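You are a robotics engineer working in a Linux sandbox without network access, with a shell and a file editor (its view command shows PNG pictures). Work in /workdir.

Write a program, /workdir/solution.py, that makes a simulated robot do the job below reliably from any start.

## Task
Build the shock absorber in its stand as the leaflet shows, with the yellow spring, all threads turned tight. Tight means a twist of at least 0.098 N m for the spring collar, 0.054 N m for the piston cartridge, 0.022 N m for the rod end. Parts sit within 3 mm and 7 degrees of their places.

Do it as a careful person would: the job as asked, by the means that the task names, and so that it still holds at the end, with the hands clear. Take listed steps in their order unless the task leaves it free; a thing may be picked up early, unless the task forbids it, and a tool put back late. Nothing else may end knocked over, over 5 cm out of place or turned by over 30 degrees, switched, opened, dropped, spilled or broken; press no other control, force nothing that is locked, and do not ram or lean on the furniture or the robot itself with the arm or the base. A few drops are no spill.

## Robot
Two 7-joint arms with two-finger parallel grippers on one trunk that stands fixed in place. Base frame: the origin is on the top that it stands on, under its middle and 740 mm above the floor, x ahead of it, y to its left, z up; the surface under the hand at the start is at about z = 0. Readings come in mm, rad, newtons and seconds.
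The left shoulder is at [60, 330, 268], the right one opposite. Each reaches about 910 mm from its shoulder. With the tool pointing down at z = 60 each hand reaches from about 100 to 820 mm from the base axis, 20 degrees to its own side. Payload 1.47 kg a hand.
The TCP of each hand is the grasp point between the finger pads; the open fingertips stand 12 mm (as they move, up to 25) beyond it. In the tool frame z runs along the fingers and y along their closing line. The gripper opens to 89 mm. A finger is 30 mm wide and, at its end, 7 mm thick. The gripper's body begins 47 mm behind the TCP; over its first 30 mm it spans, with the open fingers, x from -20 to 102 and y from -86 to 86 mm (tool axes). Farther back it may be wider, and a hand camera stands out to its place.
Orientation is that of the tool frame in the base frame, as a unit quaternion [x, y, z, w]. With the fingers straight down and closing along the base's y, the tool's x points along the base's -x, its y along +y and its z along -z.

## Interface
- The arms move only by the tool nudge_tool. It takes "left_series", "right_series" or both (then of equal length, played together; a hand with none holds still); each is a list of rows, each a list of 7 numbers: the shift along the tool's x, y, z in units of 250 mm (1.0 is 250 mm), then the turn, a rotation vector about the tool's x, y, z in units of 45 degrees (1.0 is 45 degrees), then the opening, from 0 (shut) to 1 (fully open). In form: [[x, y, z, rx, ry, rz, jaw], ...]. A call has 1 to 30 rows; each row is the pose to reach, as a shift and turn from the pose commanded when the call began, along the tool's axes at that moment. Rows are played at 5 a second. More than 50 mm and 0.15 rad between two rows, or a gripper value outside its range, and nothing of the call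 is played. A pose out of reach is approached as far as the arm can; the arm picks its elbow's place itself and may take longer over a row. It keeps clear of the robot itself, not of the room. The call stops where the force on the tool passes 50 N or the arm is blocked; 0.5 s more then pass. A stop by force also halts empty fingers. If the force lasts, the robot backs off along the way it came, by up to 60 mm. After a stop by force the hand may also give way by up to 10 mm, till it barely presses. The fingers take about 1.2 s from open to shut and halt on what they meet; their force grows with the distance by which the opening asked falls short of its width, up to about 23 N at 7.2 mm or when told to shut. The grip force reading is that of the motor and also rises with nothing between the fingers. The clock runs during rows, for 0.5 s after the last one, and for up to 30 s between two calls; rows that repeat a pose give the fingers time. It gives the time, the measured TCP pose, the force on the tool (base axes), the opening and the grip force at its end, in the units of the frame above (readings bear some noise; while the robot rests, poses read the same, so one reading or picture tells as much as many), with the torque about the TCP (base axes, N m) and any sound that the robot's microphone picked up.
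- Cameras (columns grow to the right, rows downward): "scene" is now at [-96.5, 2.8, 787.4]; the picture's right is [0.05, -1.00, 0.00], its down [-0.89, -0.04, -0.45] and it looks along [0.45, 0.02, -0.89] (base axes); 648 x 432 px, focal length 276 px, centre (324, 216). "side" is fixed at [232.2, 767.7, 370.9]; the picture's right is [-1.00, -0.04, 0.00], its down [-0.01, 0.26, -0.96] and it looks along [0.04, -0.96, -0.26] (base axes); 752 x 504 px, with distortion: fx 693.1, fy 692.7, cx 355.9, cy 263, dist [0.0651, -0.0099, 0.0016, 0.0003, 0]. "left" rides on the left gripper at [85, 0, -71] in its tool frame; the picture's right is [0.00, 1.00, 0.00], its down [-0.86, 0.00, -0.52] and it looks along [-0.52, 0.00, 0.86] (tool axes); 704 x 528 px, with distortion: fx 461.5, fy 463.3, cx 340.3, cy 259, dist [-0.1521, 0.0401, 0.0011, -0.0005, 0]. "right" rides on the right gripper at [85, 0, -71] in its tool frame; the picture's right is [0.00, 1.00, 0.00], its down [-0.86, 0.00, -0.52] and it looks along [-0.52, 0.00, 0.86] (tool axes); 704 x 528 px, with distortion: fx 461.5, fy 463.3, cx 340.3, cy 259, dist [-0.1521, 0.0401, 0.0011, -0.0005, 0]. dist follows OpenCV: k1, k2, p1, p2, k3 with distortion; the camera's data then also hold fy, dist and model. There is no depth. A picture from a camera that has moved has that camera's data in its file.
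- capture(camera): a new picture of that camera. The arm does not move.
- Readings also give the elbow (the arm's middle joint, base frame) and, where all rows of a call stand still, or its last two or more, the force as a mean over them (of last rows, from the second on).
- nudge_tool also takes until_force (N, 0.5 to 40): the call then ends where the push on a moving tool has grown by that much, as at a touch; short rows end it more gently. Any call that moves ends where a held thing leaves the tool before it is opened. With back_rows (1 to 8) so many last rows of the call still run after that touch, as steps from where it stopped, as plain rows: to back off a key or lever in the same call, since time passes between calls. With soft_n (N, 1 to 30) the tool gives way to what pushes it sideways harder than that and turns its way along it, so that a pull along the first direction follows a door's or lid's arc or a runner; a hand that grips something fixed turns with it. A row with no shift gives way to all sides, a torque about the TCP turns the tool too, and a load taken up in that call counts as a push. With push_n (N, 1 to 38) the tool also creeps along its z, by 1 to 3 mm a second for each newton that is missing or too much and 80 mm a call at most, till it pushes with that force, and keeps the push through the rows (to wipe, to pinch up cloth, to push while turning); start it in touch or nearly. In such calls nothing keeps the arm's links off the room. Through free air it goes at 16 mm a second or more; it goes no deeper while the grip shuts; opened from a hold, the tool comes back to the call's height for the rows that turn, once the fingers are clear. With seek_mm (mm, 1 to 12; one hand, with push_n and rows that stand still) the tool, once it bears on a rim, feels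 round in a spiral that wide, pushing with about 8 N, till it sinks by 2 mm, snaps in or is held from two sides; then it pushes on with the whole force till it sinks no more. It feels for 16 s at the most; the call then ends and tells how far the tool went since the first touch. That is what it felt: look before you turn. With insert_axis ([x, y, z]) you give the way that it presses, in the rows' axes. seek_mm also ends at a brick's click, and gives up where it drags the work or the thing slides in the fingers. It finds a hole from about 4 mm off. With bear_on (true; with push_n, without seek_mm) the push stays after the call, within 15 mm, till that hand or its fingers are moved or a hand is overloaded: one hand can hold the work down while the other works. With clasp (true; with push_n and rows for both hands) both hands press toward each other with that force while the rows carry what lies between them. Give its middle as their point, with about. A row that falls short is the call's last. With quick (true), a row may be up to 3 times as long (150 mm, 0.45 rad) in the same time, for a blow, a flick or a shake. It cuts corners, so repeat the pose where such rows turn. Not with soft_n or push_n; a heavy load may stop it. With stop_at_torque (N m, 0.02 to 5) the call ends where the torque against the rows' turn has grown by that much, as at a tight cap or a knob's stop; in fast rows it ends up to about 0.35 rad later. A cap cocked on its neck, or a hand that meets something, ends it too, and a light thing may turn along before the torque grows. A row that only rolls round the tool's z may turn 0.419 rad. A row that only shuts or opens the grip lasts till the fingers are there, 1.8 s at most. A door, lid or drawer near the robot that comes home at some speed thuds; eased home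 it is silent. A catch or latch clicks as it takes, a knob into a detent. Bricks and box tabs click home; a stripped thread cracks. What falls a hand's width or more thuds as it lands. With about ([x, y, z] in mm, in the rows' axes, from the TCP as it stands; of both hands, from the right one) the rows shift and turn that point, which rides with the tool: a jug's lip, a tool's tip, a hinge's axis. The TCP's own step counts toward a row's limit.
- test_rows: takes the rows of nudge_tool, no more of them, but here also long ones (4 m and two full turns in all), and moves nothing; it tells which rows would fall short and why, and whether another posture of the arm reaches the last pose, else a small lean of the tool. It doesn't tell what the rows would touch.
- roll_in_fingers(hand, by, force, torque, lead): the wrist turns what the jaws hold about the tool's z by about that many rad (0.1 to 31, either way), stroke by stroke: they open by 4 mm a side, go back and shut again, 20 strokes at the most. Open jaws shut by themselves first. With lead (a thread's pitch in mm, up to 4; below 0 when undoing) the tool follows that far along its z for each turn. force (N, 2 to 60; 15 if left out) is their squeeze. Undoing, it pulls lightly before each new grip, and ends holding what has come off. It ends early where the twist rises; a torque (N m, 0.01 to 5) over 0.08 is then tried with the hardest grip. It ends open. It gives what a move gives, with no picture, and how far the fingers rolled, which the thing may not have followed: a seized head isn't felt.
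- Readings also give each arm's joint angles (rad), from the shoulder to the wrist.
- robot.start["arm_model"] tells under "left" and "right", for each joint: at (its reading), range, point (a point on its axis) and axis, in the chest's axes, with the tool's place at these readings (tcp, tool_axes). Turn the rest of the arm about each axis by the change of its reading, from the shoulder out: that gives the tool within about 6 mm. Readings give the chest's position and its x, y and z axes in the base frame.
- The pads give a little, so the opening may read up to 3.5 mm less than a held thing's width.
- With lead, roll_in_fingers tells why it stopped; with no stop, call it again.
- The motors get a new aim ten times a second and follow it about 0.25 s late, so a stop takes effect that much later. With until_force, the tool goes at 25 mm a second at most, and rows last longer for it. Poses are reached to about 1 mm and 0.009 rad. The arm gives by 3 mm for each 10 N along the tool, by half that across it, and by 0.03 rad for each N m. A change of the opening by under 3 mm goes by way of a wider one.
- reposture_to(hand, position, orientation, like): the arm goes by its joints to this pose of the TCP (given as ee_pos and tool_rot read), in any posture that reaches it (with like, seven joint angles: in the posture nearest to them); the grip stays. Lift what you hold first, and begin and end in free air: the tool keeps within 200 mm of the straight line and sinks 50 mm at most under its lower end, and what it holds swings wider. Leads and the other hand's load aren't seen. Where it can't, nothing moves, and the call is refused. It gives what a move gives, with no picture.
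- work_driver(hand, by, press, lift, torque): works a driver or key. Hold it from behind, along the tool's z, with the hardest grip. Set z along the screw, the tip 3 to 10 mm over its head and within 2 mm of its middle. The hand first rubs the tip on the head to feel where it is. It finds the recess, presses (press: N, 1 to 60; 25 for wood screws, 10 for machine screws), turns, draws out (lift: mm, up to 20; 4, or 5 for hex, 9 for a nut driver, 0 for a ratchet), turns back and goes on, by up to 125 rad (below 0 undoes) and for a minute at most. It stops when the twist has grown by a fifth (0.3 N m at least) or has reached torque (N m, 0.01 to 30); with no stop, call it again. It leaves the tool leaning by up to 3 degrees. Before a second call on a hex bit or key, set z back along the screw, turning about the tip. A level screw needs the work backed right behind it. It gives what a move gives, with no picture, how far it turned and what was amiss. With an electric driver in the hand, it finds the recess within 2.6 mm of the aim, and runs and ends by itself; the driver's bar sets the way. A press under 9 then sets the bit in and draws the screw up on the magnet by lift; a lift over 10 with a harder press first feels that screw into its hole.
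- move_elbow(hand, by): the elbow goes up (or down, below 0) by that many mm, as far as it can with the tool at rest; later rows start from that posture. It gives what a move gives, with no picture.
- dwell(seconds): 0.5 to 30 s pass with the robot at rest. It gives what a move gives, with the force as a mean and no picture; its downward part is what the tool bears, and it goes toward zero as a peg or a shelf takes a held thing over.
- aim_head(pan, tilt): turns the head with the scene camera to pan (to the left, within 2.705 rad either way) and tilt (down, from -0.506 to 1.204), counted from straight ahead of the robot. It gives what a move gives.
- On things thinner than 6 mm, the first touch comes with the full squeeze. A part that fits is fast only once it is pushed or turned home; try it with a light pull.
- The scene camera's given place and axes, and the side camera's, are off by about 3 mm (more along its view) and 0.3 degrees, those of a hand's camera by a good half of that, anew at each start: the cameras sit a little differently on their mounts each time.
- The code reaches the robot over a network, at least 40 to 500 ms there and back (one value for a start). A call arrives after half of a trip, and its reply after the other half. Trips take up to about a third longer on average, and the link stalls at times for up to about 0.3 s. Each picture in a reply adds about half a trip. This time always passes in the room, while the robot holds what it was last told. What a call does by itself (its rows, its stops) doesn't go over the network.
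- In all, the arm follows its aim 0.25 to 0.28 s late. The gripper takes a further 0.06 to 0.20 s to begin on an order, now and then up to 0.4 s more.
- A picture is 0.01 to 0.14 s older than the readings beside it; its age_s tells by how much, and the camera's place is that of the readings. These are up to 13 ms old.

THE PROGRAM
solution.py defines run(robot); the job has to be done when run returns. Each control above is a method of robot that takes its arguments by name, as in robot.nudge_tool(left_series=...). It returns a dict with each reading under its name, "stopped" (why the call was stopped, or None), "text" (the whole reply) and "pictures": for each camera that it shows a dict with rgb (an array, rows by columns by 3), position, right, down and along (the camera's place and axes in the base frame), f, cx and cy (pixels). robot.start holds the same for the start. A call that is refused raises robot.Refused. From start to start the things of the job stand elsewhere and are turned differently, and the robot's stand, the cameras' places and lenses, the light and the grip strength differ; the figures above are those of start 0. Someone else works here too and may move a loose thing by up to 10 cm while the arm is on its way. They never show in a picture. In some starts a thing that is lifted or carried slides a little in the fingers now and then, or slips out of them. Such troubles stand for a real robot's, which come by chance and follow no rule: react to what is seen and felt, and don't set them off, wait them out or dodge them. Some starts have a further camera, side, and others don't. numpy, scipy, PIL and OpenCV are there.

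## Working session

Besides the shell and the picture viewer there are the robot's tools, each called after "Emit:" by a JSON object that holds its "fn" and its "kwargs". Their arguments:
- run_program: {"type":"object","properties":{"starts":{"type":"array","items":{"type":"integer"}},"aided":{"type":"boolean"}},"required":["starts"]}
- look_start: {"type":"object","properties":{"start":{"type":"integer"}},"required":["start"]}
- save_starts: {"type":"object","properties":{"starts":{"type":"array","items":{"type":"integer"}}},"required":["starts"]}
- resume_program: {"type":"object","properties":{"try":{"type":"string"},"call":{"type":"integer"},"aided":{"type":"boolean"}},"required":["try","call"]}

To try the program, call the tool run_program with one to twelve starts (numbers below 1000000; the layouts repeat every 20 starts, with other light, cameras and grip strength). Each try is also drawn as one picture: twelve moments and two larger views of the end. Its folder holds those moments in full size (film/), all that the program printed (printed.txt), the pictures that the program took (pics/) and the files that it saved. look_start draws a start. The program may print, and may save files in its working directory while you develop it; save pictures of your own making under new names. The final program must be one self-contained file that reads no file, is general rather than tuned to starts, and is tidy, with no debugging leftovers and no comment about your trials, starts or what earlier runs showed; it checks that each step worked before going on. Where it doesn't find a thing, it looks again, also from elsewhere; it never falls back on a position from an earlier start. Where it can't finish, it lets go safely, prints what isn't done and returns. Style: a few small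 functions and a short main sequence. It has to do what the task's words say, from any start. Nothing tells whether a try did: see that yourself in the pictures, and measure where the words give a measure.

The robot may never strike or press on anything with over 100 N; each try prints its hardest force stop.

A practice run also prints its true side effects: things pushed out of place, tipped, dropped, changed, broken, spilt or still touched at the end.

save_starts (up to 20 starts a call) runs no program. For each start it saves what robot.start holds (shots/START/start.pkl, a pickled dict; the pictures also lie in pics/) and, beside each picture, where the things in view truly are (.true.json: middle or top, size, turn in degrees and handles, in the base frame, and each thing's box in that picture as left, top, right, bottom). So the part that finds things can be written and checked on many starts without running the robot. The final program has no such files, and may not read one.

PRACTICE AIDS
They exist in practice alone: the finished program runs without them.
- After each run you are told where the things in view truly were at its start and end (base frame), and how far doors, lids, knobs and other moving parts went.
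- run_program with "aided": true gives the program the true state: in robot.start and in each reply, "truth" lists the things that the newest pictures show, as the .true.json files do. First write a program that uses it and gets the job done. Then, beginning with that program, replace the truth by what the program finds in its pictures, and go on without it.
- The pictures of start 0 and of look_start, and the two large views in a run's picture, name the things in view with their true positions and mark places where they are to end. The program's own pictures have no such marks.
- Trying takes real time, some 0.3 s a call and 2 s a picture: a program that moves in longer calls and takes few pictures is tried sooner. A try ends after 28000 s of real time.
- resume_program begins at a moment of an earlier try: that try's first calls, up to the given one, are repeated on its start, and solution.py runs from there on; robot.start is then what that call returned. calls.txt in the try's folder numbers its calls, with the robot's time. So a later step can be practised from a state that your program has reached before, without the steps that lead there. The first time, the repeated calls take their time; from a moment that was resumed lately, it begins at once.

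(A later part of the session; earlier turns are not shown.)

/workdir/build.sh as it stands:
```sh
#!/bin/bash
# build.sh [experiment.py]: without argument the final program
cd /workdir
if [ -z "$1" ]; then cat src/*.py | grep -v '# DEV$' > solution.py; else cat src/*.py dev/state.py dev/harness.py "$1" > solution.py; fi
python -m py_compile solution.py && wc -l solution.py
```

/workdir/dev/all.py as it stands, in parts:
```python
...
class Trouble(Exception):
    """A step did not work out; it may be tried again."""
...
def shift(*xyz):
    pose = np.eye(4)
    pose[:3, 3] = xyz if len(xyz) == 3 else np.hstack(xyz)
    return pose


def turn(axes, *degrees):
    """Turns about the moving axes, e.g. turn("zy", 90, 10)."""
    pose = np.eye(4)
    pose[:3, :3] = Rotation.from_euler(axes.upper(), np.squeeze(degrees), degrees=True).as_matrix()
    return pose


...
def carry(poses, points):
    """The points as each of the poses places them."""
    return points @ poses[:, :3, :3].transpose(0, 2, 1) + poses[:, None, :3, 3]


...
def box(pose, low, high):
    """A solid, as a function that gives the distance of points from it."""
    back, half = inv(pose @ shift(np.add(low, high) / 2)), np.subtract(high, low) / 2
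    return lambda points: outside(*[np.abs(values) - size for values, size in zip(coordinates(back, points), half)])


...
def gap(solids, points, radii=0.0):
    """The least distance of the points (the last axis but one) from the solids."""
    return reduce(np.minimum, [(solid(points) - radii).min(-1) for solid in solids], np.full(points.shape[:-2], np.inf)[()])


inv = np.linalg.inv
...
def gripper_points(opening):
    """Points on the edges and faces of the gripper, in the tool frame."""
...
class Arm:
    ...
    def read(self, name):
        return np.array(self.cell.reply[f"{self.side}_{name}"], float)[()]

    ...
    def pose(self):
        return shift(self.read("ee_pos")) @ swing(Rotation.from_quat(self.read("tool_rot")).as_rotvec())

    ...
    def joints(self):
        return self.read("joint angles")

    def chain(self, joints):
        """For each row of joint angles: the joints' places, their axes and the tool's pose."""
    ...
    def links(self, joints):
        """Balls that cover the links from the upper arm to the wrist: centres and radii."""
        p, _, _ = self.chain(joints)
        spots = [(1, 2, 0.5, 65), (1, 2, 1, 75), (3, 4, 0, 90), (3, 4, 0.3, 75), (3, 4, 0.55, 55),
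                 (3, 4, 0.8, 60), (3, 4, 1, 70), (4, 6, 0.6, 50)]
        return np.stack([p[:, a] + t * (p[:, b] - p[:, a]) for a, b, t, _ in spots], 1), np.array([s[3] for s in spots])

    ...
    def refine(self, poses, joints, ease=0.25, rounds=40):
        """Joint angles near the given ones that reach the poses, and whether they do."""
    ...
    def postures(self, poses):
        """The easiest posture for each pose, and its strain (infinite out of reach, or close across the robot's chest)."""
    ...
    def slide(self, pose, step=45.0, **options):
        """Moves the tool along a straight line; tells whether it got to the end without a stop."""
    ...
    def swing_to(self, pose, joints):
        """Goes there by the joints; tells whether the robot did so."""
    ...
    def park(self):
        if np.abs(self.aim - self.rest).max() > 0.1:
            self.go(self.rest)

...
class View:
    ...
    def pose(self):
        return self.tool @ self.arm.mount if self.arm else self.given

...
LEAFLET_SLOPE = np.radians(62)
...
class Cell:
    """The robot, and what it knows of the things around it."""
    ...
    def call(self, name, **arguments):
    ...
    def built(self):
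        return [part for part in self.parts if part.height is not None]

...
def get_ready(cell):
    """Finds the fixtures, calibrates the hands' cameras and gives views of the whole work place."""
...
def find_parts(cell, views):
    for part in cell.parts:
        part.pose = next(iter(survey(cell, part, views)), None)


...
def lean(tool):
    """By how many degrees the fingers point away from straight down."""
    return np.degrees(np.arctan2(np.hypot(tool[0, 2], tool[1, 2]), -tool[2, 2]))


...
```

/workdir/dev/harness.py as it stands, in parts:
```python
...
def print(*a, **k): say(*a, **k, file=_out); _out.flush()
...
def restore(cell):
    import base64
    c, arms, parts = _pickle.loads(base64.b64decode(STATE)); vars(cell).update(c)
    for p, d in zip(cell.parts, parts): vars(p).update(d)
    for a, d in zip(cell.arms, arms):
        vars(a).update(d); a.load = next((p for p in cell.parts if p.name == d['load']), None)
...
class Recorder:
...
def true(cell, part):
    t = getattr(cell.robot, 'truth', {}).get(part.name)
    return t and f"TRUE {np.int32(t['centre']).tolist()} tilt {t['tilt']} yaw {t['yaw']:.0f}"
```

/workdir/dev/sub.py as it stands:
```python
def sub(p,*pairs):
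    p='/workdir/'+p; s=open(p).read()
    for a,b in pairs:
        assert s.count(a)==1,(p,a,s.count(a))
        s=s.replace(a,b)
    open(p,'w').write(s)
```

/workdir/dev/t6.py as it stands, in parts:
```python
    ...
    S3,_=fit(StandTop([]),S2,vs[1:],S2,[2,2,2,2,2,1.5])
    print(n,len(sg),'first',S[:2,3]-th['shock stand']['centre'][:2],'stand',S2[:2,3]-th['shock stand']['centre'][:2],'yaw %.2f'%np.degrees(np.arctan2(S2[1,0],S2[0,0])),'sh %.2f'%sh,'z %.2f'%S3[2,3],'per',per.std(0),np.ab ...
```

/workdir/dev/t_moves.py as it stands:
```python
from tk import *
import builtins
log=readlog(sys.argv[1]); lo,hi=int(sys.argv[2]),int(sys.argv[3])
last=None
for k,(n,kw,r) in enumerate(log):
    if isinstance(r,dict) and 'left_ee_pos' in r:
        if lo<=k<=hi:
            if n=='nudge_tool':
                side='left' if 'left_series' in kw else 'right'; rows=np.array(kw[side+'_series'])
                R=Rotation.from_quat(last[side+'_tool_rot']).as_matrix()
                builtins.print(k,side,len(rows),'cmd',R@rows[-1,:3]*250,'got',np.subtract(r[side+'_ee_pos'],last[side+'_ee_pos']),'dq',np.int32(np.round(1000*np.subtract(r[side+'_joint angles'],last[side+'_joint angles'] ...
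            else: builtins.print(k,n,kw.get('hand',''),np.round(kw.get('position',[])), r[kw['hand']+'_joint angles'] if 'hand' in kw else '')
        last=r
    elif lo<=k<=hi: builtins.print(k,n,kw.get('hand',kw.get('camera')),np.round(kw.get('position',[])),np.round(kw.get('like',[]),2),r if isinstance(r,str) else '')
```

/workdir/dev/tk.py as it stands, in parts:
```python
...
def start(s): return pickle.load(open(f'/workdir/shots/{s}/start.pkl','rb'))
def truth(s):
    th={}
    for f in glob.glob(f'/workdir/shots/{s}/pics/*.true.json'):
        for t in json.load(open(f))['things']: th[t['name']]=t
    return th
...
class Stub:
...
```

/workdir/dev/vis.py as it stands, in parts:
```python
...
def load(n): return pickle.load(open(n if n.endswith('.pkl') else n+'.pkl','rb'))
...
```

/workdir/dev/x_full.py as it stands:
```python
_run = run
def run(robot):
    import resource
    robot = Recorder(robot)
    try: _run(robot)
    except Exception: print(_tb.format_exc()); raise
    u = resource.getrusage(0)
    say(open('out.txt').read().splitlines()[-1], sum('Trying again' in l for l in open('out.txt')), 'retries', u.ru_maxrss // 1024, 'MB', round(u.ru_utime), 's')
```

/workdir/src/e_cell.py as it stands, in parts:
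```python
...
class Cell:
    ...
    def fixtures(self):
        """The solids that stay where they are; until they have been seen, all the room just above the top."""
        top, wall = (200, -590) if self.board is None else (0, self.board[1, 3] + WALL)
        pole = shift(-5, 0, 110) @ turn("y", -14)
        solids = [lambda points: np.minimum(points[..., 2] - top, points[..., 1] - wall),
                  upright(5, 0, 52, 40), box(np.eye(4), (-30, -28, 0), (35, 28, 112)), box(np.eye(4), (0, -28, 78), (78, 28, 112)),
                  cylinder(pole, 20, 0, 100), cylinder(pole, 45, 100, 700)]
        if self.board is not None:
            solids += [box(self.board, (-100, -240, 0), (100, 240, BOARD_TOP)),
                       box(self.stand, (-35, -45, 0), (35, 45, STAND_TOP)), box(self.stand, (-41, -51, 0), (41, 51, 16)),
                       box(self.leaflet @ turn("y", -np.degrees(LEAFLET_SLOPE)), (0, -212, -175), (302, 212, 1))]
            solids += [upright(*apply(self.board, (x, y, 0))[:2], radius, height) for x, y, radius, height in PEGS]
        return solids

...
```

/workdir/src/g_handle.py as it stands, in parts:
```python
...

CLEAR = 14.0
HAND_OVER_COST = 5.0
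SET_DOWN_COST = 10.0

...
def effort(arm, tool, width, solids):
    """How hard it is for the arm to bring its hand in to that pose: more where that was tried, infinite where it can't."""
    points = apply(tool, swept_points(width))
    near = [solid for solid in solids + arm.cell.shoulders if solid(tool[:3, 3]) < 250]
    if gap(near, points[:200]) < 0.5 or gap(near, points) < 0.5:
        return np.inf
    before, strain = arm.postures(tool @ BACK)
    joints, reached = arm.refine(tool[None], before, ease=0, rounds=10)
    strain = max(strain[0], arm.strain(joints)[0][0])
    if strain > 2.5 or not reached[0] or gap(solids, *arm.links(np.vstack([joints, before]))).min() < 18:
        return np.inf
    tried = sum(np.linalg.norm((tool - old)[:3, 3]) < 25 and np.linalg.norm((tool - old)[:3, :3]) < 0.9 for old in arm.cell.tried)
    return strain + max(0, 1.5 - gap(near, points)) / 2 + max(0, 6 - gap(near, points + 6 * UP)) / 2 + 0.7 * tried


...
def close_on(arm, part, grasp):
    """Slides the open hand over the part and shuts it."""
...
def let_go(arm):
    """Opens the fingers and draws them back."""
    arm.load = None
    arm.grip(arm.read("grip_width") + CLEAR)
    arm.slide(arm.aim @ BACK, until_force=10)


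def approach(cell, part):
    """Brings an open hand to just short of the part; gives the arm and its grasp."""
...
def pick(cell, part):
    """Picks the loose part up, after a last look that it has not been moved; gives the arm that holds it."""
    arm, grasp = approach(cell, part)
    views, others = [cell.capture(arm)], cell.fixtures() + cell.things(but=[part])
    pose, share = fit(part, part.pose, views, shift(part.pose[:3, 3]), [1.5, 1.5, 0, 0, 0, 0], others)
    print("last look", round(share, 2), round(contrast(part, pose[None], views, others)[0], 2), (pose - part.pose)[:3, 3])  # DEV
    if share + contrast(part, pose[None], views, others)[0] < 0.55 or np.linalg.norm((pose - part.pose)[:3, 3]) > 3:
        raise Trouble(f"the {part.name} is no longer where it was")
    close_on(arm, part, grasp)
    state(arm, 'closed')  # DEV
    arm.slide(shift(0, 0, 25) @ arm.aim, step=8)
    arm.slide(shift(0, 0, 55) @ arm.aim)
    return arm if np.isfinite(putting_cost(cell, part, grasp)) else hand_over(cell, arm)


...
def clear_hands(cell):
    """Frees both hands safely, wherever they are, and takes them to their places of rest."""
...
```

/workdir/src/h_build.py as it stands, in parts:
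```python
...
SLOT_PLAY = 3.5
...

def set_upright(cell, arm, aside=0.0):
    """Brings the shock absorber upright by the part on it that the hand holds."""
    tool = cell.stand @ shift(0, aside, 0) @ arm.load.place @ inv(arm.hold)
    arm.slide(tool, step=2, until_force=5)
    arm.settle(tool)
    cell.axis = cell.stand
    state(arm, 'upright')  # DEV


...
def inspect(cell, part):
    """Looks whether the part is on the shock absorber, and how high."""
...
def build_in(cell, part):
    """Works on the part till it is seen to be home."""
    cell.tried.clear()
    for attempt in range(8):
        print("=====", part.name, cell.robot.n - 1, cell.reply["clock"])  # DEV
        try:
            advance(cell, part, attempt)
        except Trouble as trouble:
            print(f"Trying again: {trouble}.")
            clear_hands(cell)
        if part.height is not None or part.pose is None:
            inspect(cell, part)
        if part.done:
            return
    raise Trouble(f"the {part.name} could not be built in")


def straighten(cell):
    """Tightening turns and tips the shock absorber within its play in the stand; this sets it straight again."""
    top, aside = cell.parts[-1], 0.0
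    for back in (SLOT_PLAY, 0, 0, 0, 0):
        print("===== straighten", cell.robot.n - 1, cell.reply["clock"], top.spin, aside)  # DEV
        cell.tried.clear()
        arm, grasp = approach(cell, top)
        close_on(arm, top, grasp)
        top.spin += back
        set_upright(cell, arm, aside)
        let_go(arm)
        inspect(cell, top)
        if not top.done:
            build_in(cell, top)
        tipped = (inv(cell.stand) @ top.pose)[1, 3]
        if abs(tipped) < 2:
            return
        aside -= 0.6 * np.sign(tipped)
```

Emit:
{"fn": "save_starts", "kwargs": {"starts": [100,101,102,103,104,105,106,107,108,109,110,111,112,113,114,115,116,117,118,119]}}

```text
shots/100: start.pkl, pics/000_scene.true.json, pics/000_right.true.json, pics/000_left.true.json, pics/000_side.true.json
shots/101: start.pkl, pics/000_scene.true.json, pics/000_right.true.json, pics/000_left.true.json, pics/000_side.true.json
shots/102: start.pkl, pics/000_scene.true.json, pics/000_right.true.json, pics/000_left.true.json, pics/000_side.true.json
shots/103: start.pkl, pics/000_scene.true.json, pics/000_right.true.json, pics/000_left.true.json, pics/000_side.true.json
shots/104: start.pkl, pics/000_scene.true.json, pics/000_right.true.json, pics/000_left.true.json, pics/000_side.true.json
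shots/105: start.pkl, pics/000_scene.true.json, pics/000_right.true.json, pics/000_left.true.json, pics/000_side.true.json
shots/106: start.pkl, pics/000_scene.true.json, pics/000_right.true.json, pics/000_left.true.json, pics/000_side.true.json
shots/107: start.pkl, pics/000_scene.true.json, pics/000_right.true.json, pics/000_left.true.json, pics/000_side.true.json
shots/108: start.pkl, pics/000_scene.true.json, pics/000_right.true.json, pics/000_left.true.json, pics/000_side.true.json
shots/109: start.pkl, pics/000_scene.true.json, pics/000_right.true.json, pics/000_left.true.json, pics/000_side.true.json
shots/110: start.pkl, pics/000_scene.true.json, pics/000_right.true.json, pics/000_left.true.json, pics/000_side.true.json
shots/111: start.pkl, pics/000_scene.true.json, pics/000_right.true.json, pics/000_left.true.json, pics/000_side.true.json
shots/112: start.pkl, pics/000_scene.true.json, pics/000_right.true.json, pics/000_left.true.json, pics/000_side.true.json
shots/113: start.pkl, pics/000_scene.true.json, pics/000_right.true.json, pics/000_left.true.json, pics/000_side.true.json
shots/114: start.pkl, pics/000_scene.true.json, pics/000_right.true.json, pics/000_left.true.json, pics/000_side.true.json
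shots/115: start.pkl, pics/000_scene.true.json, pics/000_right.true.json, pics/000_left.true.json, pics/000_side.true.json
shots/116: start.pkl, pics/000_scene.true.json, pics/000_right.true.json, pics/000_left.true.json, pics/000_side.true.json
shots/117: start.pkl, pics/000_scene.true.json, pics/000_right.true.json, pics/000_left.true.json, pics/000_side.true.json
shots/118: start.pkl, pics/000_scene.true.json, pics/000_right.true.json, pics/000_left.true.json, pics/000_side.true.json
shots/119: start.pkl, pics/000_scene.true.json, pics/000_right.true.json, pics/000_left.true.json, pics/000_side.true.json
```

```bash
cd /workdir; cat dev/sub.py; cat dev/t_plan2.py; cat dev/mkstate.py
```

```text
def sub(p,*pairs):
    p='/workdir/'+p; s=open(p).read()
    for a,b in pairs:
        assert s.count(a)==1,(p,a,s.count(a))
        s=s.replace(a,b)
    open(p,'w').write(s)
# plans for the real layouts
from prep import *
quiet()
for n in map(int,sys.argv[1:]):
    cell,vs,th=prepared(n)
    for arm in cell.arms:
        j,_=arm.postures(arm.rest); cell.reply[arm.side+'_joint angles']=j[0]; cell.reply[arm.side+'_ee_pos']=arm.rest[:3,3]; cell.reply[arm.side+'_tool_rot']=Rotation.from_matrix(arm.rest[:3,:3]).as_quat(); arm.aim=arm.rest
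    f=f'/tmp/poses{n}.pkl'
    if not os.path.exists(f):
        for part in cell.parts:
            fs=search(cell,part,vs,th[part.name]['centre'][:2],(25,25)); fs=[x for x in fs if len(part.pieces)==1 or abs(angle(x[1][:3,2],UP)-th[part.name]['tilt'])<30] or fs; part.pose=fs[0][1]
        pickle.dump([p.pose for p in cell.parts],open(f,'wb'))
    for p,P in zip(cell.parts,pickle.load(open(f,'rb'))): p.pose=shift(0,0,np.clip(-gap(cell.fixtures(),apply(P,p.cloud)),0,1))@P
    out=[]
    for part in cell.parts:
        try:
            arm,g=plan_grasp(cell,part); ho=np.isinf(putting_cost(cell,part,g)); o=inv(g.tool)@[0,0,np.mean([b[:2] for b in part.bands if b[2]==g.width][0]),1]
            s=f"{arm.side[0]} p{lean(g.tool):.0f} l{lean(part.pose@g.tool):.0f} x{o[0]:.0f} z{o[2]:.0f}{' HO' if ho else ''}"
            if ho:
                arm.load,arm.hold,arm.width=part,inv(g.tool),g.width
                class Got(Exception): pass
                def go(p): raise Got(p)
                arm.go=go
                try: hand_over(cell,arm)
                except Got as e:
                    tb=e.__traceback__.tb_next; L=tb.tb_frame.f_locals; s+=f" >w{L['grasp'].width:.0f} z{inv(L['grasp'].tool)[2,3]:.0f} l{lean(e.args[0]):.0f},{lean(L['pose']@L['grasp'].tool):.0f}"
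                except Trouble: s+=' NOHO'
                arm.load=None
            else:
                arm.load,arm.hold,arm.width=part,inv(g.tool),g.width; arm.go=lambda p:None; arm.slide=lambda p:None
                try: sp=over_stand(cell,arm); s+='' if part.round or abs(sp[0,0])>.99 else ' ASKEW'
                except Trouble: s+=' NOPUT'
                arm.load=None
        except Trouble as e: s='NONE'
        out.append(f'{s:21s}'); part.height=part.seat; part.pose=cell.stand@part.place; cell.tried.clear()
    print(f'{n:2d}','|'.join(out),flush=True)
# mkstate.py run call : state after that call -> dev/state.py
import pickle,sys,glob,base64
f=open(sorted(glob.glob(f'/workdir/runs/{sys.argv[1]}*'))[0]+'/states.pkl','rb'); best=None
while True:
    try: n,s=pickle.load(f)
    except EOFError: break
    if n<=int(sys.argv[2]): best=s
open('/workdir/dev/state.py','w').write('STATE = %r\n'%base64.b64encode(pickle.dumps(best)))
```

```bash
cd /workdir/dev; cat > t_park.py <<'EOF'
from tk import *
import builtins; P=builtins.print
for n in range(100,120):
    s=start(n); T=truth(n); T0=truth(n%20); cell=Cell(Stub(s)); t=T.get('shock leaflet') or T0['shock leaflet']
    L=shift(*t['centre'][:2],0)@turn('z',t['yaw']+90)@shift(-96.5,0,0)
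    S=[box(L @ turn("y", -np.degrees(LEAFLET_SLOPE)), (0, -212, -175), (302, 212, 1))]
    wall=(T.get('shock stand') or T0['shock stand'])['centre'][1]-655
    out=[]
    for a in cell.arms:
        raised=shift(0,0,max(0,350-a.pose[2,3]))@a.pose; q,ok=a.refine(raised[None],a.joints[None],ease=0)
        rest=a.postures(a.rest)[0][0]
        res=[]
        for qs in ([a.joints,rest],[a.joints,q[0],rest]):
            path=np.vstack([np.linspace(p,q,40) for p,q in zip(qs,qs[1:])])
            pts=carry(a.chain(path)[2],gripper_points(89)); g=gap(S,pts); c,r=a.links(path)
            w=np.minimum((c[...,1]-r).min(1),pts[...,1].min(1))-wall
            res.append((round(g[0]),round(g.min()),'w',round(w[0]),round(w.min())))
        out.append((a.pose[:3,3].round().astype(int).tolist(),round(lean(a.pose)),bool(ok[0]),res[0][:2],res[1] if a.sign<0 else res[1][:2]))
    moved={k:np.subtract(T[k]['centre'],T0[k]['centre']).tolist() for k in T if k in T0 and np.abs(np.subtract(T[k]['centre'],T0[k]['centre'])).max()>3}
    P(n,out,moved)
EOF
OMP_NUM_THREADS=1 python t_park.py
```

```text
100 [([429, 173, 268], 0, True, (198, 198), (198, 198)), ([371, -125, 346], 0, True, (263, 235), (263, 236, 'w', 237, 237))] {}
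101 [([387, 58, 292], 0, True, (205, 187), (205, 205)), ([377, -268, 298], 0, True, (232, 232), (232, 232, 'w', 181, 181))] {}
102 [([378, 101, 351], 0, True, (272, 262), (272, 263)), ([404, -285, 289], 0, True, (171, 171), (171, 171, 'w', 156, 156))] {}
103 [([375, 520, 348], 0, True, (351, 273), (351, 273)), ([390, 36, 302], 0, True, (97, 73), (97, 97, 'w', 243, 200))] {}
104 [([368, 133, 302], 0, True, (210, 210), (210, 210)), ([359, -157, 326], 0, True, (233, 228), (233, 233, 'w', 261, 261))] {}
105 [([460, -49, 232], 0, True, (78, 72), (78, 78)), ([344, -508, 280], 0, True, (267, 220), (267, 239, 'w', 193, 193))] {}
106 [([474, 334, 255], 0, True, (185, 185), (185, 185)), ([372, -122, 298], 0, True, (236, 224), (236, 236, 'w', 191, 191))] {}
107 [([485, 396, 285], 0, True, (105, 105), (105, 105)), ([387, -61, 312], 0, True, (182, 176), (182, 182, 'w', 200, 196))] {}
108 [([395, 377, 307], 0, True, (191, 183), (191, 191)), ([491, -43, 266], 0, True, (77, 74), (77, 77, 'w', 190, 150))] {}
109 [([348, 179, 330], 0, True, (307, 302), (307, 307)), ([381, -90, 288], 0, True, (218, 190), (218, 207, 'w', 328, 327))] {}
110 [([513, 421, 309], 0, True, (288, 288), (288, 288)), ([456, -82, 270], 0, True, (138, 138), (138, 138, 'w', 279, 250))] {}
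111 [([440, 144, 279], 0, True, (121, 121), (121, 121)), ([480, -298, 254], 0, True, (48, 48), (48, 48, 'w', 203, 203))] {}
112 [([462, 24, 320], 0, True, (56, 56), (56, 56)), ([410, -414, 314], 0, True, (87, 87), (87, 87, 'w', 238, 233))] {}
113 [([402, 359, 264], 0, True, (137, 137), (137, 137)), ([538, -1, 257], 0, True, (29, 29), (29, 29, 'w', 260, 200))] {}
114 [([439, 146, 283], 0, True, (151, 151), (151, 151)), ([354, -168, 354], 0, True, (279, 265), (279, 265, 'w', 148, 148))] {}
115 [([361, 152, 315], 0, True, (287, 283), (287, 287)), ([423, -187, 262], 0, True, (146, 146), (146, 146, 'w', 198, 198))] {}
116 [([382, 88, 305], 0, True, (160, 139), (160, 157)), ([384, -258, 287], 0, True, (189, 189), (189, 189, 'w', 138, 138))] {}
117 [([372, 275, 330], 0, True, (142, 142), (142, 142)), ([381, -92, 321], 0, True, (126, 108), (126, 123, 'w', 128, 128))] {}
118 [([361, 151, 334], 0, True, (249, 244), (249, 249)), ([362, -148, 314], 0, True, (242, 225), (242, 238, 'w', 264, 264))] {}
119 [([462, -25, 290], 0, True, (141, 138), (141, 141)), ([456, -425, 308], 0, True, (136, 136), (136, 136, 'w', 226, 226))] {}
```

```bash
cd /workdir; python - <<'EOF'
import sys; sys.path.insert(0,'dev')
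from sub import sub
sub('src/e_cell.py',
('top, wall = (200, -590) if','top, wall = (290, -590) if'),
('''    for arm in cell.arms:
        arm.park()
    for pan, tilt in''','''    for arm in cell.arms:
        raised = shift(0, 0, max(0, 350 - arm.pose[2, 3])) @ arm.pose
        arm.swing_to(raised, arm.refine(raised[None], arm.joints[None], ease=0)[0][0])
    for arm in cell.arms:
        arm.park()
    for pan, tilt in'''))
sub('src/g_handle.py',
('''    joints, reached = arm.refine(tool[None], before, ease=0, rounds=10)
    strain = max(strain[0], arm.strain(joints)[0][0])
    if strain > 2.5 or not reached[0] or gap(solids, *arm.links(np.vstack([joints, before]))).min() < 18:''',
'''    joints, reached = arm.refine(np.array([tool, LIFT @ tool]), np.tile(before, (2, 1)), ease=0, rounds=10)
    strain = max(strain[0], arm.strain(joints)[0][0])
    if strain > 2.5 or not reached.all() or gap(solids, *arm.links(np.vstack([joints, before]))).min() < 18:'''),
('''    arm.slide(shift(0, 0, 25) @ arm.aim, step=8)
    arm.slide(shift(0, 0, 55) @ arm.aim)
''','''    arm.slide(LIFT @ arm.aim, step=8)
'''),
('CLEAR = 14.0\n','CLEAR = 14.0\nLIFT = shift(0, 0, 60)\n'))
sub('src/h_build.py',
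('''def set_upright(cell, arm, aside=0.0):
    """Brings the shock absorber upright by the part on it that the hand holds."""
    tool = cell.stand @ shift(0, aside, 0) @ arm.load.place @ inv(arm.hold)
''','''def set_upright(cell, arm, offset=np.eye(4)):
    """Brings the shock absorber upright by the part on it that the hand holds."""
    tool = cell.stand @ offset @ arm.load.place @ inv(arm.hold)
'''),
('for attempt in range(8):','for attempt in range(12):'))
s=open('src/h_build.py').read()
s=s[:s.index('def straighten')]+'''def straighten(cell):
    """Tightening turns and tips the shock absorber within its play in the stand; this sets it straight again.

    It rolls on its eye and stays up only where that bears on an end of the slot, so it is set a trifle to one side.
    """
    def tipped():
        return (inv(cell.stand) @ top.pose)[1, 3]

    top = cell.parts[-1]
    for attempt in range(12):
        side = -np.copysign(1, tipped())
        print("===== straighten", cell.robot.n - 1, cell.reply["clock"], top.spin, side)  # DEV
        cell.tried.clear()
        try:
            arm, grasp = approach(cell, top)
            close_on(arm, top, grasp)
            top.spin += 0 if attempt else np.clip(1.5 - top.spin, 0, SLOT_PLAY)
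            set_upright(cell, arm, shift(0, 2.2 * side, 0.4) @ turn("x", 0.4 * side))
            let_go(arm)
        except Trouble as trouble:
            print(f"Trying again: {trouble}.")
            clear_hands(cell)
        inspect(cell, top)
        if not top.done:
            build_in(cell, top)
        if attempt or abs(tipped()) < 2:
            if abs(tipped()) < 2:
                return
    raise Trouble("the shock absorber does not stay upright")
'''
s=s.replace('''        if attempt or abs(tipped()) < 2:
            if abs(tipped()) < 2:
                return
''','''        if abs(tipped()) < 2:
            return
''')
open('src/h_build.py','w').write(s)
EOF
python - <<'EOF'
import sys; sys.path.insert(0,'/workdir/dev')
from tk import *
for z in (13,20,145): print(z,(shift(0,2.2,0.4)@turn('x',0.4)@[0,0,z,1]))
EOF
cd dev; OMP_NUM_THREADS=1 timeout 550 python t_plan2.py 0 1 2 3 4 5 6 7 8 9 > /tmp/p1.txt 2>&1 & cd /workdir/dev; OMP_NUM_THREADS=1 timeout 550 python t_plan2.py 10 11 13 14 15 16 17 18 19 > /tmp/p2.txt 2>&1; wait; cat /tmp/p1.txt /tmp/p2.txt
```

```text
13 [ 0.    2.11 13.4   1.  ]
20 [ 0.    2.06 20.4   1.  ]
145 [  0.     1.19 145.4    1.  ]
 0 l p180 l0 x0 z14 HO >w18 z80 l90,90|l p0 l0 x0 z22       |r p0 l0 x0 z14       |r p0 l0 x-6 z21      |l p0 l0 x-0 z14      |r p15 l23 x0 z22     |l p0 l0 x0 z18       
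 1 r p180 l0 x0 z14 HO >w18 z80 l90,90|l p0 l0 x0 z22       |r p0 l0 x-0 z14      |l p0 l0 x0 z22       |r p90 l6 x52 z18 HO >w26 z79 l47,47|r p30 l22 x0 z22     |r p0 l0 x-0 z21      
 2 r p180 l0 x0 z14 HO >w18 z80 l90,90|l p0 l0 x0 z22       |l p0 l0 x-0 z14      |r p0 l0 x-0 z21      |r p0 l0 x0 z14       |l p0 l0 x0 z21       |r p0 l0 x-6 z18      
 3 l p180 l0 x-0 z14 HO >w18 z80 l90,90|l p15 l26 x0 z22     |l p0 l0 x-0 z14      |r p60 l32 x11 z22    |r p0 l0 x0 z14       |r p15 l15 x0 z22     |l p60 l38 x11 z24    
 4 r p180 l0 x0 z14 HO >w18 z80 l90,90|r p0 l0 x0 z22       |r p0 l0 x0 z14       |r p0 l0 x-0 z21      |l p0 l0 x0 z14       |l p0 l0 x-0 z18      |l p105 l2 x6 z22 HO NOHO
 5 r p180 l0 x0 z14 HO >w18 z80 l90,90|l p0 l0 x-0 z21      |r p0 l0 x0 z14       |l p0 l0 x0 z22       |l p15 l15 x0 z14     |r p0 l0 x0 z18       |l p0 l0 x0 z18       
 6 l p180 l0 x0 z14 HO >w18 z80 l90,90|l p0 l0 x-0 z21      |l p0 l0 x-0 z14      |l p0 l0 x-0 z21      |r p0 l0 x-0 z14      |r p15 l2 x-0 z18     |l p0 l0 x0 z14       
 7 l p180 l0 x0 z14 HO >w18 z80 l90,90|l p0 l0 x0 z22       |r p0 l0 x-0 z14      |l p0 l0 x-0 z21      |r p0 l0 x0 z14       |r p0 l0 x-6 z21      |l p0 l0 x0 z14       
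 8 l p180 l0 x-0 z14 HO >w18 z80 l90,90|l p15 l24 x0 z22     |r p0 l0 x0 z14       |l p0 l0 x11 z21      |r p60 l31 x-0 z21    |r p0 l0 x-0 z18      |l p0 l0 x0 z14       
 9 r p180 l0 x0 z14 HO >w18 z80 l90,90|l p0 l27 x0 z22      |l p0 l0 x0 z14       |r p0 l0 x-0 z21      |l p0 l0 x0 z14       |r p0 l0 x11 z18      |l p0 l0 x0 z18       
10 l p180 l0 x0 z14 HO >w18 z80 l90,90|r p0 l0 x0 z22       |r p0 l0 x-0 z14      |r p0 l0 x0 z21       |l p90 l6 x52 z18 HO >w26 z79 l47,47|r p15 l23 x0 z22     |l p105 l7 x-6 z22 HO NOHO
11 l p180 l0 x0 z14 HO >w18 z80 l90,90|r p15 l15 x11 z22    |l p15 l15 x-6 z14    |l p0 l0 x-0 z21      |r p60 l31 x0 z22     |r p0 l0 x0 z18       |l p0 l0 x0 z18       
13 l p180 l0 x0 z14 HO >w18 z80 l90,90|r p15 l10 x-11 z22   |l p0 l0 x0 z14       |r p0 l0 x11 z21      |l p0 l0 x-0 z14      |l p0 l0 x-0 z21      |l p0 l0 x6 z14       
14 l p180 l0 x0 z14 HO >w18 z80 l90,90|r p0 l0 x0 z22       |l p0 l0 x0 z14       |l p0 l0 x-0 z21      |r p0 l0 x0 z14       |r p15 l15 x0 z22     |r p90 l7 x0 z24 HO NOHO
15 l p180 l0 x0 z14 HO >w18 z80 l90,90|l p0 l0 x0 z22       |r p0 l0 x0 z14       |r p0 l0 x-0 z21      |r p0 l0 x0 z14       |r p15 l22 x0 z22     |l p0 l0 x0 z14       
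16 l p180 l0 x0 z14 HO >w18 z80 l90,90|r p0 l28 x-6 z21     |r p0 l0 x0 z14       |r p15 l15 x11 z22    |r p15 l15 x0 z14     |r p0 l0 x-0 z21      |l p0 l12 x0 z18      
17 r p180 l0 x0 z14 HO >w18 z80 l90,90|r p0 l0 x0 z22       |l p0 l0 x0 z14       |l p30 l30 x11 z22    |r p30 l30 x0 z14     |l p15 l19 x0 z21     |l p0 l0 x0 z18       
18 r p180 l0 x0 z14 HO >w18 z80 l90,90|l p0 l0 x0 z22       |r p0 l0 x0 z14       |l p0 l0 x-0 z21      |r p0 l0 x0 z14       |r p0 l0 x-0 z18      |l p0 l0 x0 z14       
19 l p180 l0 x0 z14 HO >w18 z80 l90,90|r p0 l0 x0 z22       |r p0 l0 x0 z14       |l p0 l35 x11 z21     |r p15 l15 x0 z14     |l p0 l0 x0 z21       |r p0 l0 x0 z18       
```

```bash
cd /workdir; python dev/mkstate.py 025_start39 505; cat > dev/x_straight.py <<'EOF'
def run(robot):
    robot = Recorder(robot)
    cell = Cell(robot); restore(cell)
    for a in cell.arms: a.aim = a.pose
    top = cell.parts[-1]
    tipped = lambda: (inv(cell.stand) @ top.pose)[1, 3]
    for attempt in range(16):
        side = -np.copysign(1, tipped()) * (1 if attempt < 10 or attempt % 2 else -1)
        before = tipped()
        cell.tried.clear()
        arm, grasp = approach(cell, top)
        close_on(arm, top, grasp)
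        top.spin += 0 if attempt else np.clip(1.5 - top.spin, 0, SLOT_PLAY)
        set_upright(cell, arm, shift(0, 2.2 * side, 0.4) @ turn("x", 0.4 * side))
        r = cell.reply; h = arm.side
        held = (np.round((inv(cell.stand) @ top.pose)[:3, 3], 1), r[h + '_ft_force'], r[h + '_torque'])
        let_go(arm)
        inspect(cell, top)
        say(attempt, 'from %.1f' % before, 'side', side, held, '-> %.1f' % tipped(), true(cell, top), robot.truth['shock stand']['centre'])
    clear_hands(cell)
EOF
./build.sh dev/x_straight.py; grep -n "^505\|^ *505" runs/025_start39/calls.txt | head -3
```

```text
1658 solution.py
505:505 1199.9 s nudge_tool
```

Emit:
{"fn": "resume_program", "kwargs": {"try": "025_start39", "call": 505, "aided": true}}

```text
start 39: the program crashed; ended at 1216 s after 6 calls; force stops 0; side effects: sk end is still touched; picture: runs/027_start39/film.png
truly, at the start (base frame, mm): shock body middle [274.0, 26.0, 47.0], turned -90.0 degrees; bump stop middle [191.0, 138.0, 5.0], turned 32.0 degrees; yellow spring middle [149.0, -160.0, 39.0], turned 15.0 degrees; spring cup middle [173.0, -258.0, 6.0], turned 33.0 degrees; spring collar middle [136.0, -45.0, 4.0], turned 136.0 degrees; piston cartridge middle [400.0, -260.0, 43.0], turned -155.0 degrees; rod end middle [439.0, -254.0, 13.0], turned -142.0 degrees; green spring middle [359.0, -269.0, 48.0], turned -90.0 degrees; shock leaflet middle [581.0, -123.0, 133.0], turned -96.0 degrees; shock board middle [319.0, -84.0, 12.0], turned -90.0 degrees; shock stand middle [289.0, -84.0, 21.0], turned -90.0 degrees
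truly, at the end (base frame, mm): shock body middle [289.0, -86.0, 51.0], turned -95.0 degrees; bump stop middle [289.0, -88.0, 106.0], turned 136.0 degrees; yellow spring middle [290.0, -87.0, 86.0], turned -167.0 degrees; spring cup middle [289.0, -90.0, 126.0], turned -152.0 degrees; spring collar middle [289.0, -85.0, 43.0], turned -57.0 degrees; piston cartridge middle [289.0, -89.0, 106.0], turned -4.0 degrees; rod end middle [288.0, -91.0, 145.0], turned 87.0 degrees; shock stand middle [289.0, -84.0, 21.0], turned -91.0 degrees; shock board middle [319.0, -84.0, 12.0], turned -90.0 degrees; green spring middle [359.0, -269.0, 48.0], turned -90.0 degrees; shock leaflet middle [581.0, -123.0, 133.0], turned -96.0 degrees
Traceback (most recent call last):
  File "solution.py", line 1650, in run
    close_on(arm, top, grasp)
    ~~~~~~~~^^^^^^^^^^^^^^^^^
  File "solution.py", line 1257, in close_on
    raise Trouble(f"the hand met something on its way to the {part.name}")
<run_path>.Trouble: the hand met something on its way to the rod end
```

```bash
cd /workdir; grep -n "118[5-9]\.[0-9] s" runs/025_start39/calls.txt; grep -c REFUSED runs/025_start39/out.txt; grep "142[0]\.[0-9] s" runs/025_start14/calls.txt
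```

```text
498:498 1186.8 s reposture_to
499:499 1187.8 s nudge_tool
500:500 1187.9 s capture
5
601 1420.3 s nudge_tool
602 1420.5 s capture
```

```bash
cd /workdir; python dev/mkstate.py 025_start39 505; python - <<'EOF'
s=open('dev/x_straight.py').read()
s=s.replace("    top = cell.parts[-1]\n","    for a in cell.arms: a.opening = float(min(89, a.read('grip_width')))\n    clear_hands(cell)\n    top = cell.parts[-1]; inspect(cell, top)\n")
open('dev/x_straight.py','w').write(s)
EOF
./build.sh dev/x_straight.py; sed -n 505,508p runs/025_start39/calls.txt; cd dev; python t_moves.py 025_start39 505 514
```

```text
1660 solution.py
505 1199.9 s nudge_tool
506 1201.9 s nudge_tool
507 1203.3 s nudge_tool
508 1205.1 s nudge_tool
505 capture right [] [] 
506 right 2 cmd [ 0. -0. -0.] got [0. 0. 0.] dq [ 0  0  0  0  0 -2  0] Fz 0.4 
507 reposture_to right [290. -72. 224.] [0.853, -0.382, 0.007, 2.423, -0.033, 1.145, -2.234]
508 right 2 cmd [ 0. -0. -0.] got [-0.1  0.   0.1] dq [0 0 0 0 2 0 0] Fz 0.1 
509 right 2 cmd [ -0.11  -2.03 -37.62] got [ -0.1  -3.4 -36.6] dq [  -3   33   -4   82   -6 -115    0] Fz 0.2 
510 right 2 cmd [ 0.04  0.84 -0.46] got [ 0.1  2.  -0.9] dq [ 2  5  4 -2  2 -4  2] Fz -0.7 
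511 right 7 cmd [ -0.1   -2.05 -21.83] got [  0.1  -2.  -22.3] dq [ -4  32  -2  42  -3 -73   0] Fz -0.3 
512 right 2 cmd [-0. -0.  0.] got [0. 0. 0.] dq [0 0 0 0 0 0 0] Fz -0.2 
513 right 6 cmd [-0.36 -8.24 -0.12] got [-0.6 -8.2  0.3] dq [   5  -58  -40   57   24  -42 -103] Fz 0.3 
514 right 2 cmd [-0.  0.  0.] got [0. 0. 0.] dq [0 0 0 0 0 0 0] Fz 1.2 
```

Emit:
{"fn": "resume_program", "kwargs": {"try": "025_start39", "call": 505, "aided": true}}

```text
start 39: the program ran to its end; ended at 1731 s after 345 calls; force stops 0; side effects: none; picture: runs/028_start39/film.png
truly, at the start (base frame, mm): shock body middle [274.0, 26.0, 47.0], turned -90.0 degrees; bump stop middle [191.0, 138.0, 5.0], turned 32.0 degrees; yellow spring middle [149.0, -160.0, 39.0], turned 15.0 degrees; spring cup middle [173.0, -258.0, 6.0], turned 33.0 degrees; spring collar middle [136.0, -45.0, 4.0], turned 136.0 degrees; piston cartridge middle [400.0, -260.0, 43.0], turned -155.0 degrees; rod end middle [439.0, -254.0, 13.0], turned -142.0 degrees; green spring middle [359.0, -269.0, 48.0], turned -90.0 degrees; shock leaflet middle [581.0, -123.0, 133.0], turned -96.0 degrees; shock board middle [319.0, -84.0, 12.0], turned -90.0 degrees; shock stand middle [289.0, -84.0, 21.0], turned -90.0 degrees
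truly, at the end (base frame, mm): shock body middle [289.0, -82.0, 51.0], turned -92.0 degrees; bump stop middle [289.0, -78.0, 106.0], turned 139.0 degrees; yellow spring middle [290.0, -79.0, 86.0], turned -164.0 degrees; spring cup middle [290.0, -77.0, 126.0], turned -149.0 degrees; spring collar middle [289.0, -82.0, 43.0], turned -54.0 degrees; piston cartridge middle [289.0, -79.0, 106.0], turned -1.0 degrees; rod end middle [289.0, -76.0, 145.0], turned 90.0 degrees; green spring middle [359.0, -269.0, 48.0], turned -90.0 degrees
0 from -6.2 side 1.0 (array([ -0.5,   1.5, 132.4]), [-0.5, -1.0, -0.2], [-0.09, -0.06, 0.0]) -> 1.4 TRUE [289, -83, 145] tilt 0 yaw 89 [289.0, -84.0, 21.0]
1 from 1.4 side -1.0 (array([ -0.2,  -0.7, 132.2]), [0.3, -0.2, -0.4], [0.09, 0.0, 0.02]) -> -0.6 TRUE [289, -85, 145] tilt 0 yaw 89 [289.0, -84.0, 21.0]
2 from -0.6 side 1.0 (array([  0.2,   1.5, 132.2]), [-0.6, -0.2, 0.4], [-0.13, 0.04, 0.03]) -> 1.2 TRUE [289, -83, 145] tilt 0 yaw 89 [289.0, -84.0, 21.0]
3 from 1.2 side -1.0 (array([ -0.1,  -0.7, 132.5]), [-0.3, 0.5, -0.4], [0.1, 0.02, -0.01]) -> -0.5 TRUE [289, -85, 145] tilt 0 yaw 89 [289.0, -84.0, 21.0]
4 from -0.5 side 1.0 (array([  0.2,   0.7, 132.4]), [-0.5, -0.9, 0.5], [-0.11, -0.01, -0.01]) -> 0.9 TRUE [289, -83, 145] tilt 0 yaw 89 [289.0, -84.0, 21.0]
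5 from 0.9 side -1.0 (array([ -0. ,  -0.6, 132.5]), [0.1, 0.5, 0.4], [0.08, 0.0, 0.02]) -> 6.7 TRUE [290, -77, 145] tilt 3 yaw 89 [289.0, -84.0, 21.0]
6 from 6.7 side -1.0 (array([  0.1,  -1.1, 132.4]), [-0.4, 0.9, -0.1], [0.07, -0.01, -0.01]) -> -0.8 TRUE [289, -85, 145] tilt 0 yaw 89 [289.0, -84.0, 21.0]
7 from -0.8 side 1.0 (array([  0.1,   1.2, 132.3]), [1.1, -1.1, 0.4], [-0.07, -0.01, 0.01]) -> 1.1 TRUE [289, -83, 145] tilt 0 yaw 90 [289.0, -84.0, 21.0]
8 from 1.1 side -1.0 (array([  0. ,  -0.9, 132.2]), [0.5, 1.4, -0.9], [0.1, 0.01, 0.0]) -> -0.5 TRUE [289, -85, 145] tilt 0 yaw 90 [289.0, -84.0, 21.0]
9 from -0.5 side 1.0 (array([ -0.4,   1.4, 132.6]), [-0.9, -0.5, -0.5], [-0.07, 0.03, 0.01]) -> 1.3 TRUE [289, -83, 145] tilt 0 yaw 90 [289.0, -84.0, 21.0]
10 from 1.3 side 1.0 (array([  0. ,   1. , 132.3]), [0.5, -1.4, 1.4], [-0.1, 0.0, -0.01]) -> 1.5 TRUE [289, -83, 145] tilt 0 yaw 90 [289.0, -84.0, 21.0]
11 from 1.5 side -1.0 (array([  0. ,  -0.8, 132.3]), [0.5, 0.3, 1.0], [0.1, 0.04, -0.02]) -> -0.2 TRUE [289, -85, 145] tilt 0 yaw 90 [289.0, -84.0, 21.0]
12 from -0.2 side -1.0 (array([ -0.1,  -0.8, 132.5]), [0.2, 0.6, 0.9], [0.12, -0.01, -0.03]) -> 6.6 TRUE [289, -77, 145] tilt 3 yaw 90 [289.0, -84.0, 21.0]
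13 from 6.6 side -1.0 (array([ -0.3,  -1.1, 132.2]), [0.6, 0.6, -0.1], [0.13, -0.06, 0.01]) -> -0.5 TRUE [289, -85, 145] tilt 0 yaw 90 [289.0, -84.0, 21.0]
14 from -0.5 side -1.0 (array([ -0.2,  -1.2, 132.4]), [-0.3, 1.3, 0.4], [0.18, 0.02, -0.01]) -> -0.9 TRUE [289, -85, 145] tilt 0 yaw 90 [289.0, -84.0, 21.0]
15 from -0.9 side 1.0 (array([  0.3,   0.9, 133.1]), [0.2, 0.3, 2.5], [-0.06, 0.04, 0.05]) -> 7.2 TRUE [289, -76, 145] tilt 4 yaw 90 [289.0, -84.0, 21.0]
```

```bash
cd /workdir; python - <<'EOF'
import sys; sys.path.insert(0,'dev')
from sub import sub
sub('src/h_build.py',('shift(0, 2.2 * side, 0.4)','shift(0, 2.3 * side, 0.4)'))
EOF
cat > dev/x_straight.py <<'EOF'
def run(robot):
    robot = Recorder(robot)
    cell = Cell(robot); restore(cell)
    for a in cell.arms: a.aim = a.pose; a.opening = float(min(89, a.read('grip_width')))
    clear_hands(cell)
    top = cell.parts[-1]; inspect(cell, top)
    tipped = lambda: (inv(cell.stand) @ top.pose)[1, 3]
    for k in range(3):
        straighten(cell)
        say('set', round(tipped(), 1), true(cell, top), cell.reply['clock'])
        for _ in range(2):
            for _ in range(3): cell.call('dwell', seconds=30)
            inspect(cell, top)
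            say('  later', round(tipped(), 1), true(cell, top), cell.reply['clock'])
    clear_hands(cell)
EOF
./build.sh dev/x_straight.py
```

```text
1653 solution.py
```

Emit:
{"fn": "resume_program", "kwargs": {"try": "025_start39", "call": 505, "aided": true}}

```text
start 39: the program ran to its end; ended at 1980 s after 181 calls; force stops 0; side effects: none; picture: runs/029_start39/film.png
truly, at the start (base frame, mm): shock body middle [274.0, 26.0, 47.0], turned -90.0 degrees; bump stop middle [191.0, 138.0, 5.0], turned 32.0 degrees; yellow spring middle [149.0, -160.0, 39.0], turned 15.0 degrees; spring cup middle [173.0, -258.0, 6.0], turned 33.0 degrees; spring collar middle [136.0, -45.0, 4.0], turned 136.0 degrees; piston cartridge middle [400.0, -260.0, 43.0], turned -155.0 degrees; rod end middle [439.0, -254.0, 13.0], turned -142.0 degrees; green spring middle [359.0, -269.0, 48.0], turned -90.0 degrees; shock leaflet middle [581.0, -123.0, 133.0], turned -96.0 degrees; shock board middle [319.0, -84.0, 12.0], turned -90.0 degrees; shock stand middle [289.0, -84.0, 21.0], turned -90.0 degrees
truly, at the end (base frame, mm): shock body middle [289.0, -85.0, 51.0], turned -90.0 degrees; bump stop middle [289.0, -85.0, 106.0], turned 141.0 degrees; yellow spring middle [290.0, -84.0, 86.0], turned -162.0 degrees; spring cup middle [290.0, -85.0, 127.0], turned -147.0 degrees; spring collar middle [289.0, -85.0, 43.0], turned -52.0 degrees; piston cartridge middle [289.0, -85.0, 107.0], turned 0.0 degrees; rod end middle [289.0, -85.0, 145.0], turned 92.0 degrees; green spring middle [359.0, -269.0, 48.0], turned -90.0 degrees
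set 1.0 TRUE [289, -83, 145] tilt 0 yaw 91 1263.8
  later 1.2 TRUE [289, -83, 145] tilt 0 yaw 91 1366.2
  later 1.1 TRUE [289, -83, 145] tilt 0 yaw 91 1470.3
set -1.0 TRUE [289, -85, 145] tilt 0 yaw 91 1501.0
  later -0.8 TRUE [289, -85, 145] tilt 0 yaw 91 1604.2
  later -0.8 TRUE [289, -85, 145] tilt 0 yaw 91 1705.7
set -1.3 TRUE [289, -85, 145] tilt 0 yaw 92 1769.6
  later -1.4 TRUE [289, -85, 145] tilt 0 yaw 92 1872.9
  later -1.2 TRUE [289, -85, 145] tilt 0 yaw 92 1974.4
```

```bash
cd /workdir; cat > src/i_main.py <<'EOF'


# ---------------------------------------------------------------- the job

def run(robot):
    cell = Cell(robot)
    try:
        find_parts(cell, get_ready(cell))
        for part in cell.parts:
            build_in(cell, part)
        straighten(cell)
        print("The shock absorber is built.")
    except Trouble as trouble:
        missing = [f"building in the {part.name}" for part in cell.parts if not part.done]
        print(f"Stopped: {trouble}. Not done: {', '.join([*missing, 'setting it straight'])}.")
    finally:
        clear_hands(cell)
EOF
./build.sh dev/x_full.py; df -h /workdir | tail -1; du -sh runs
```

```text
1646 solution.py
/dev/vda        252G  5.9G   76G   8% /
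4.2G	runs
```

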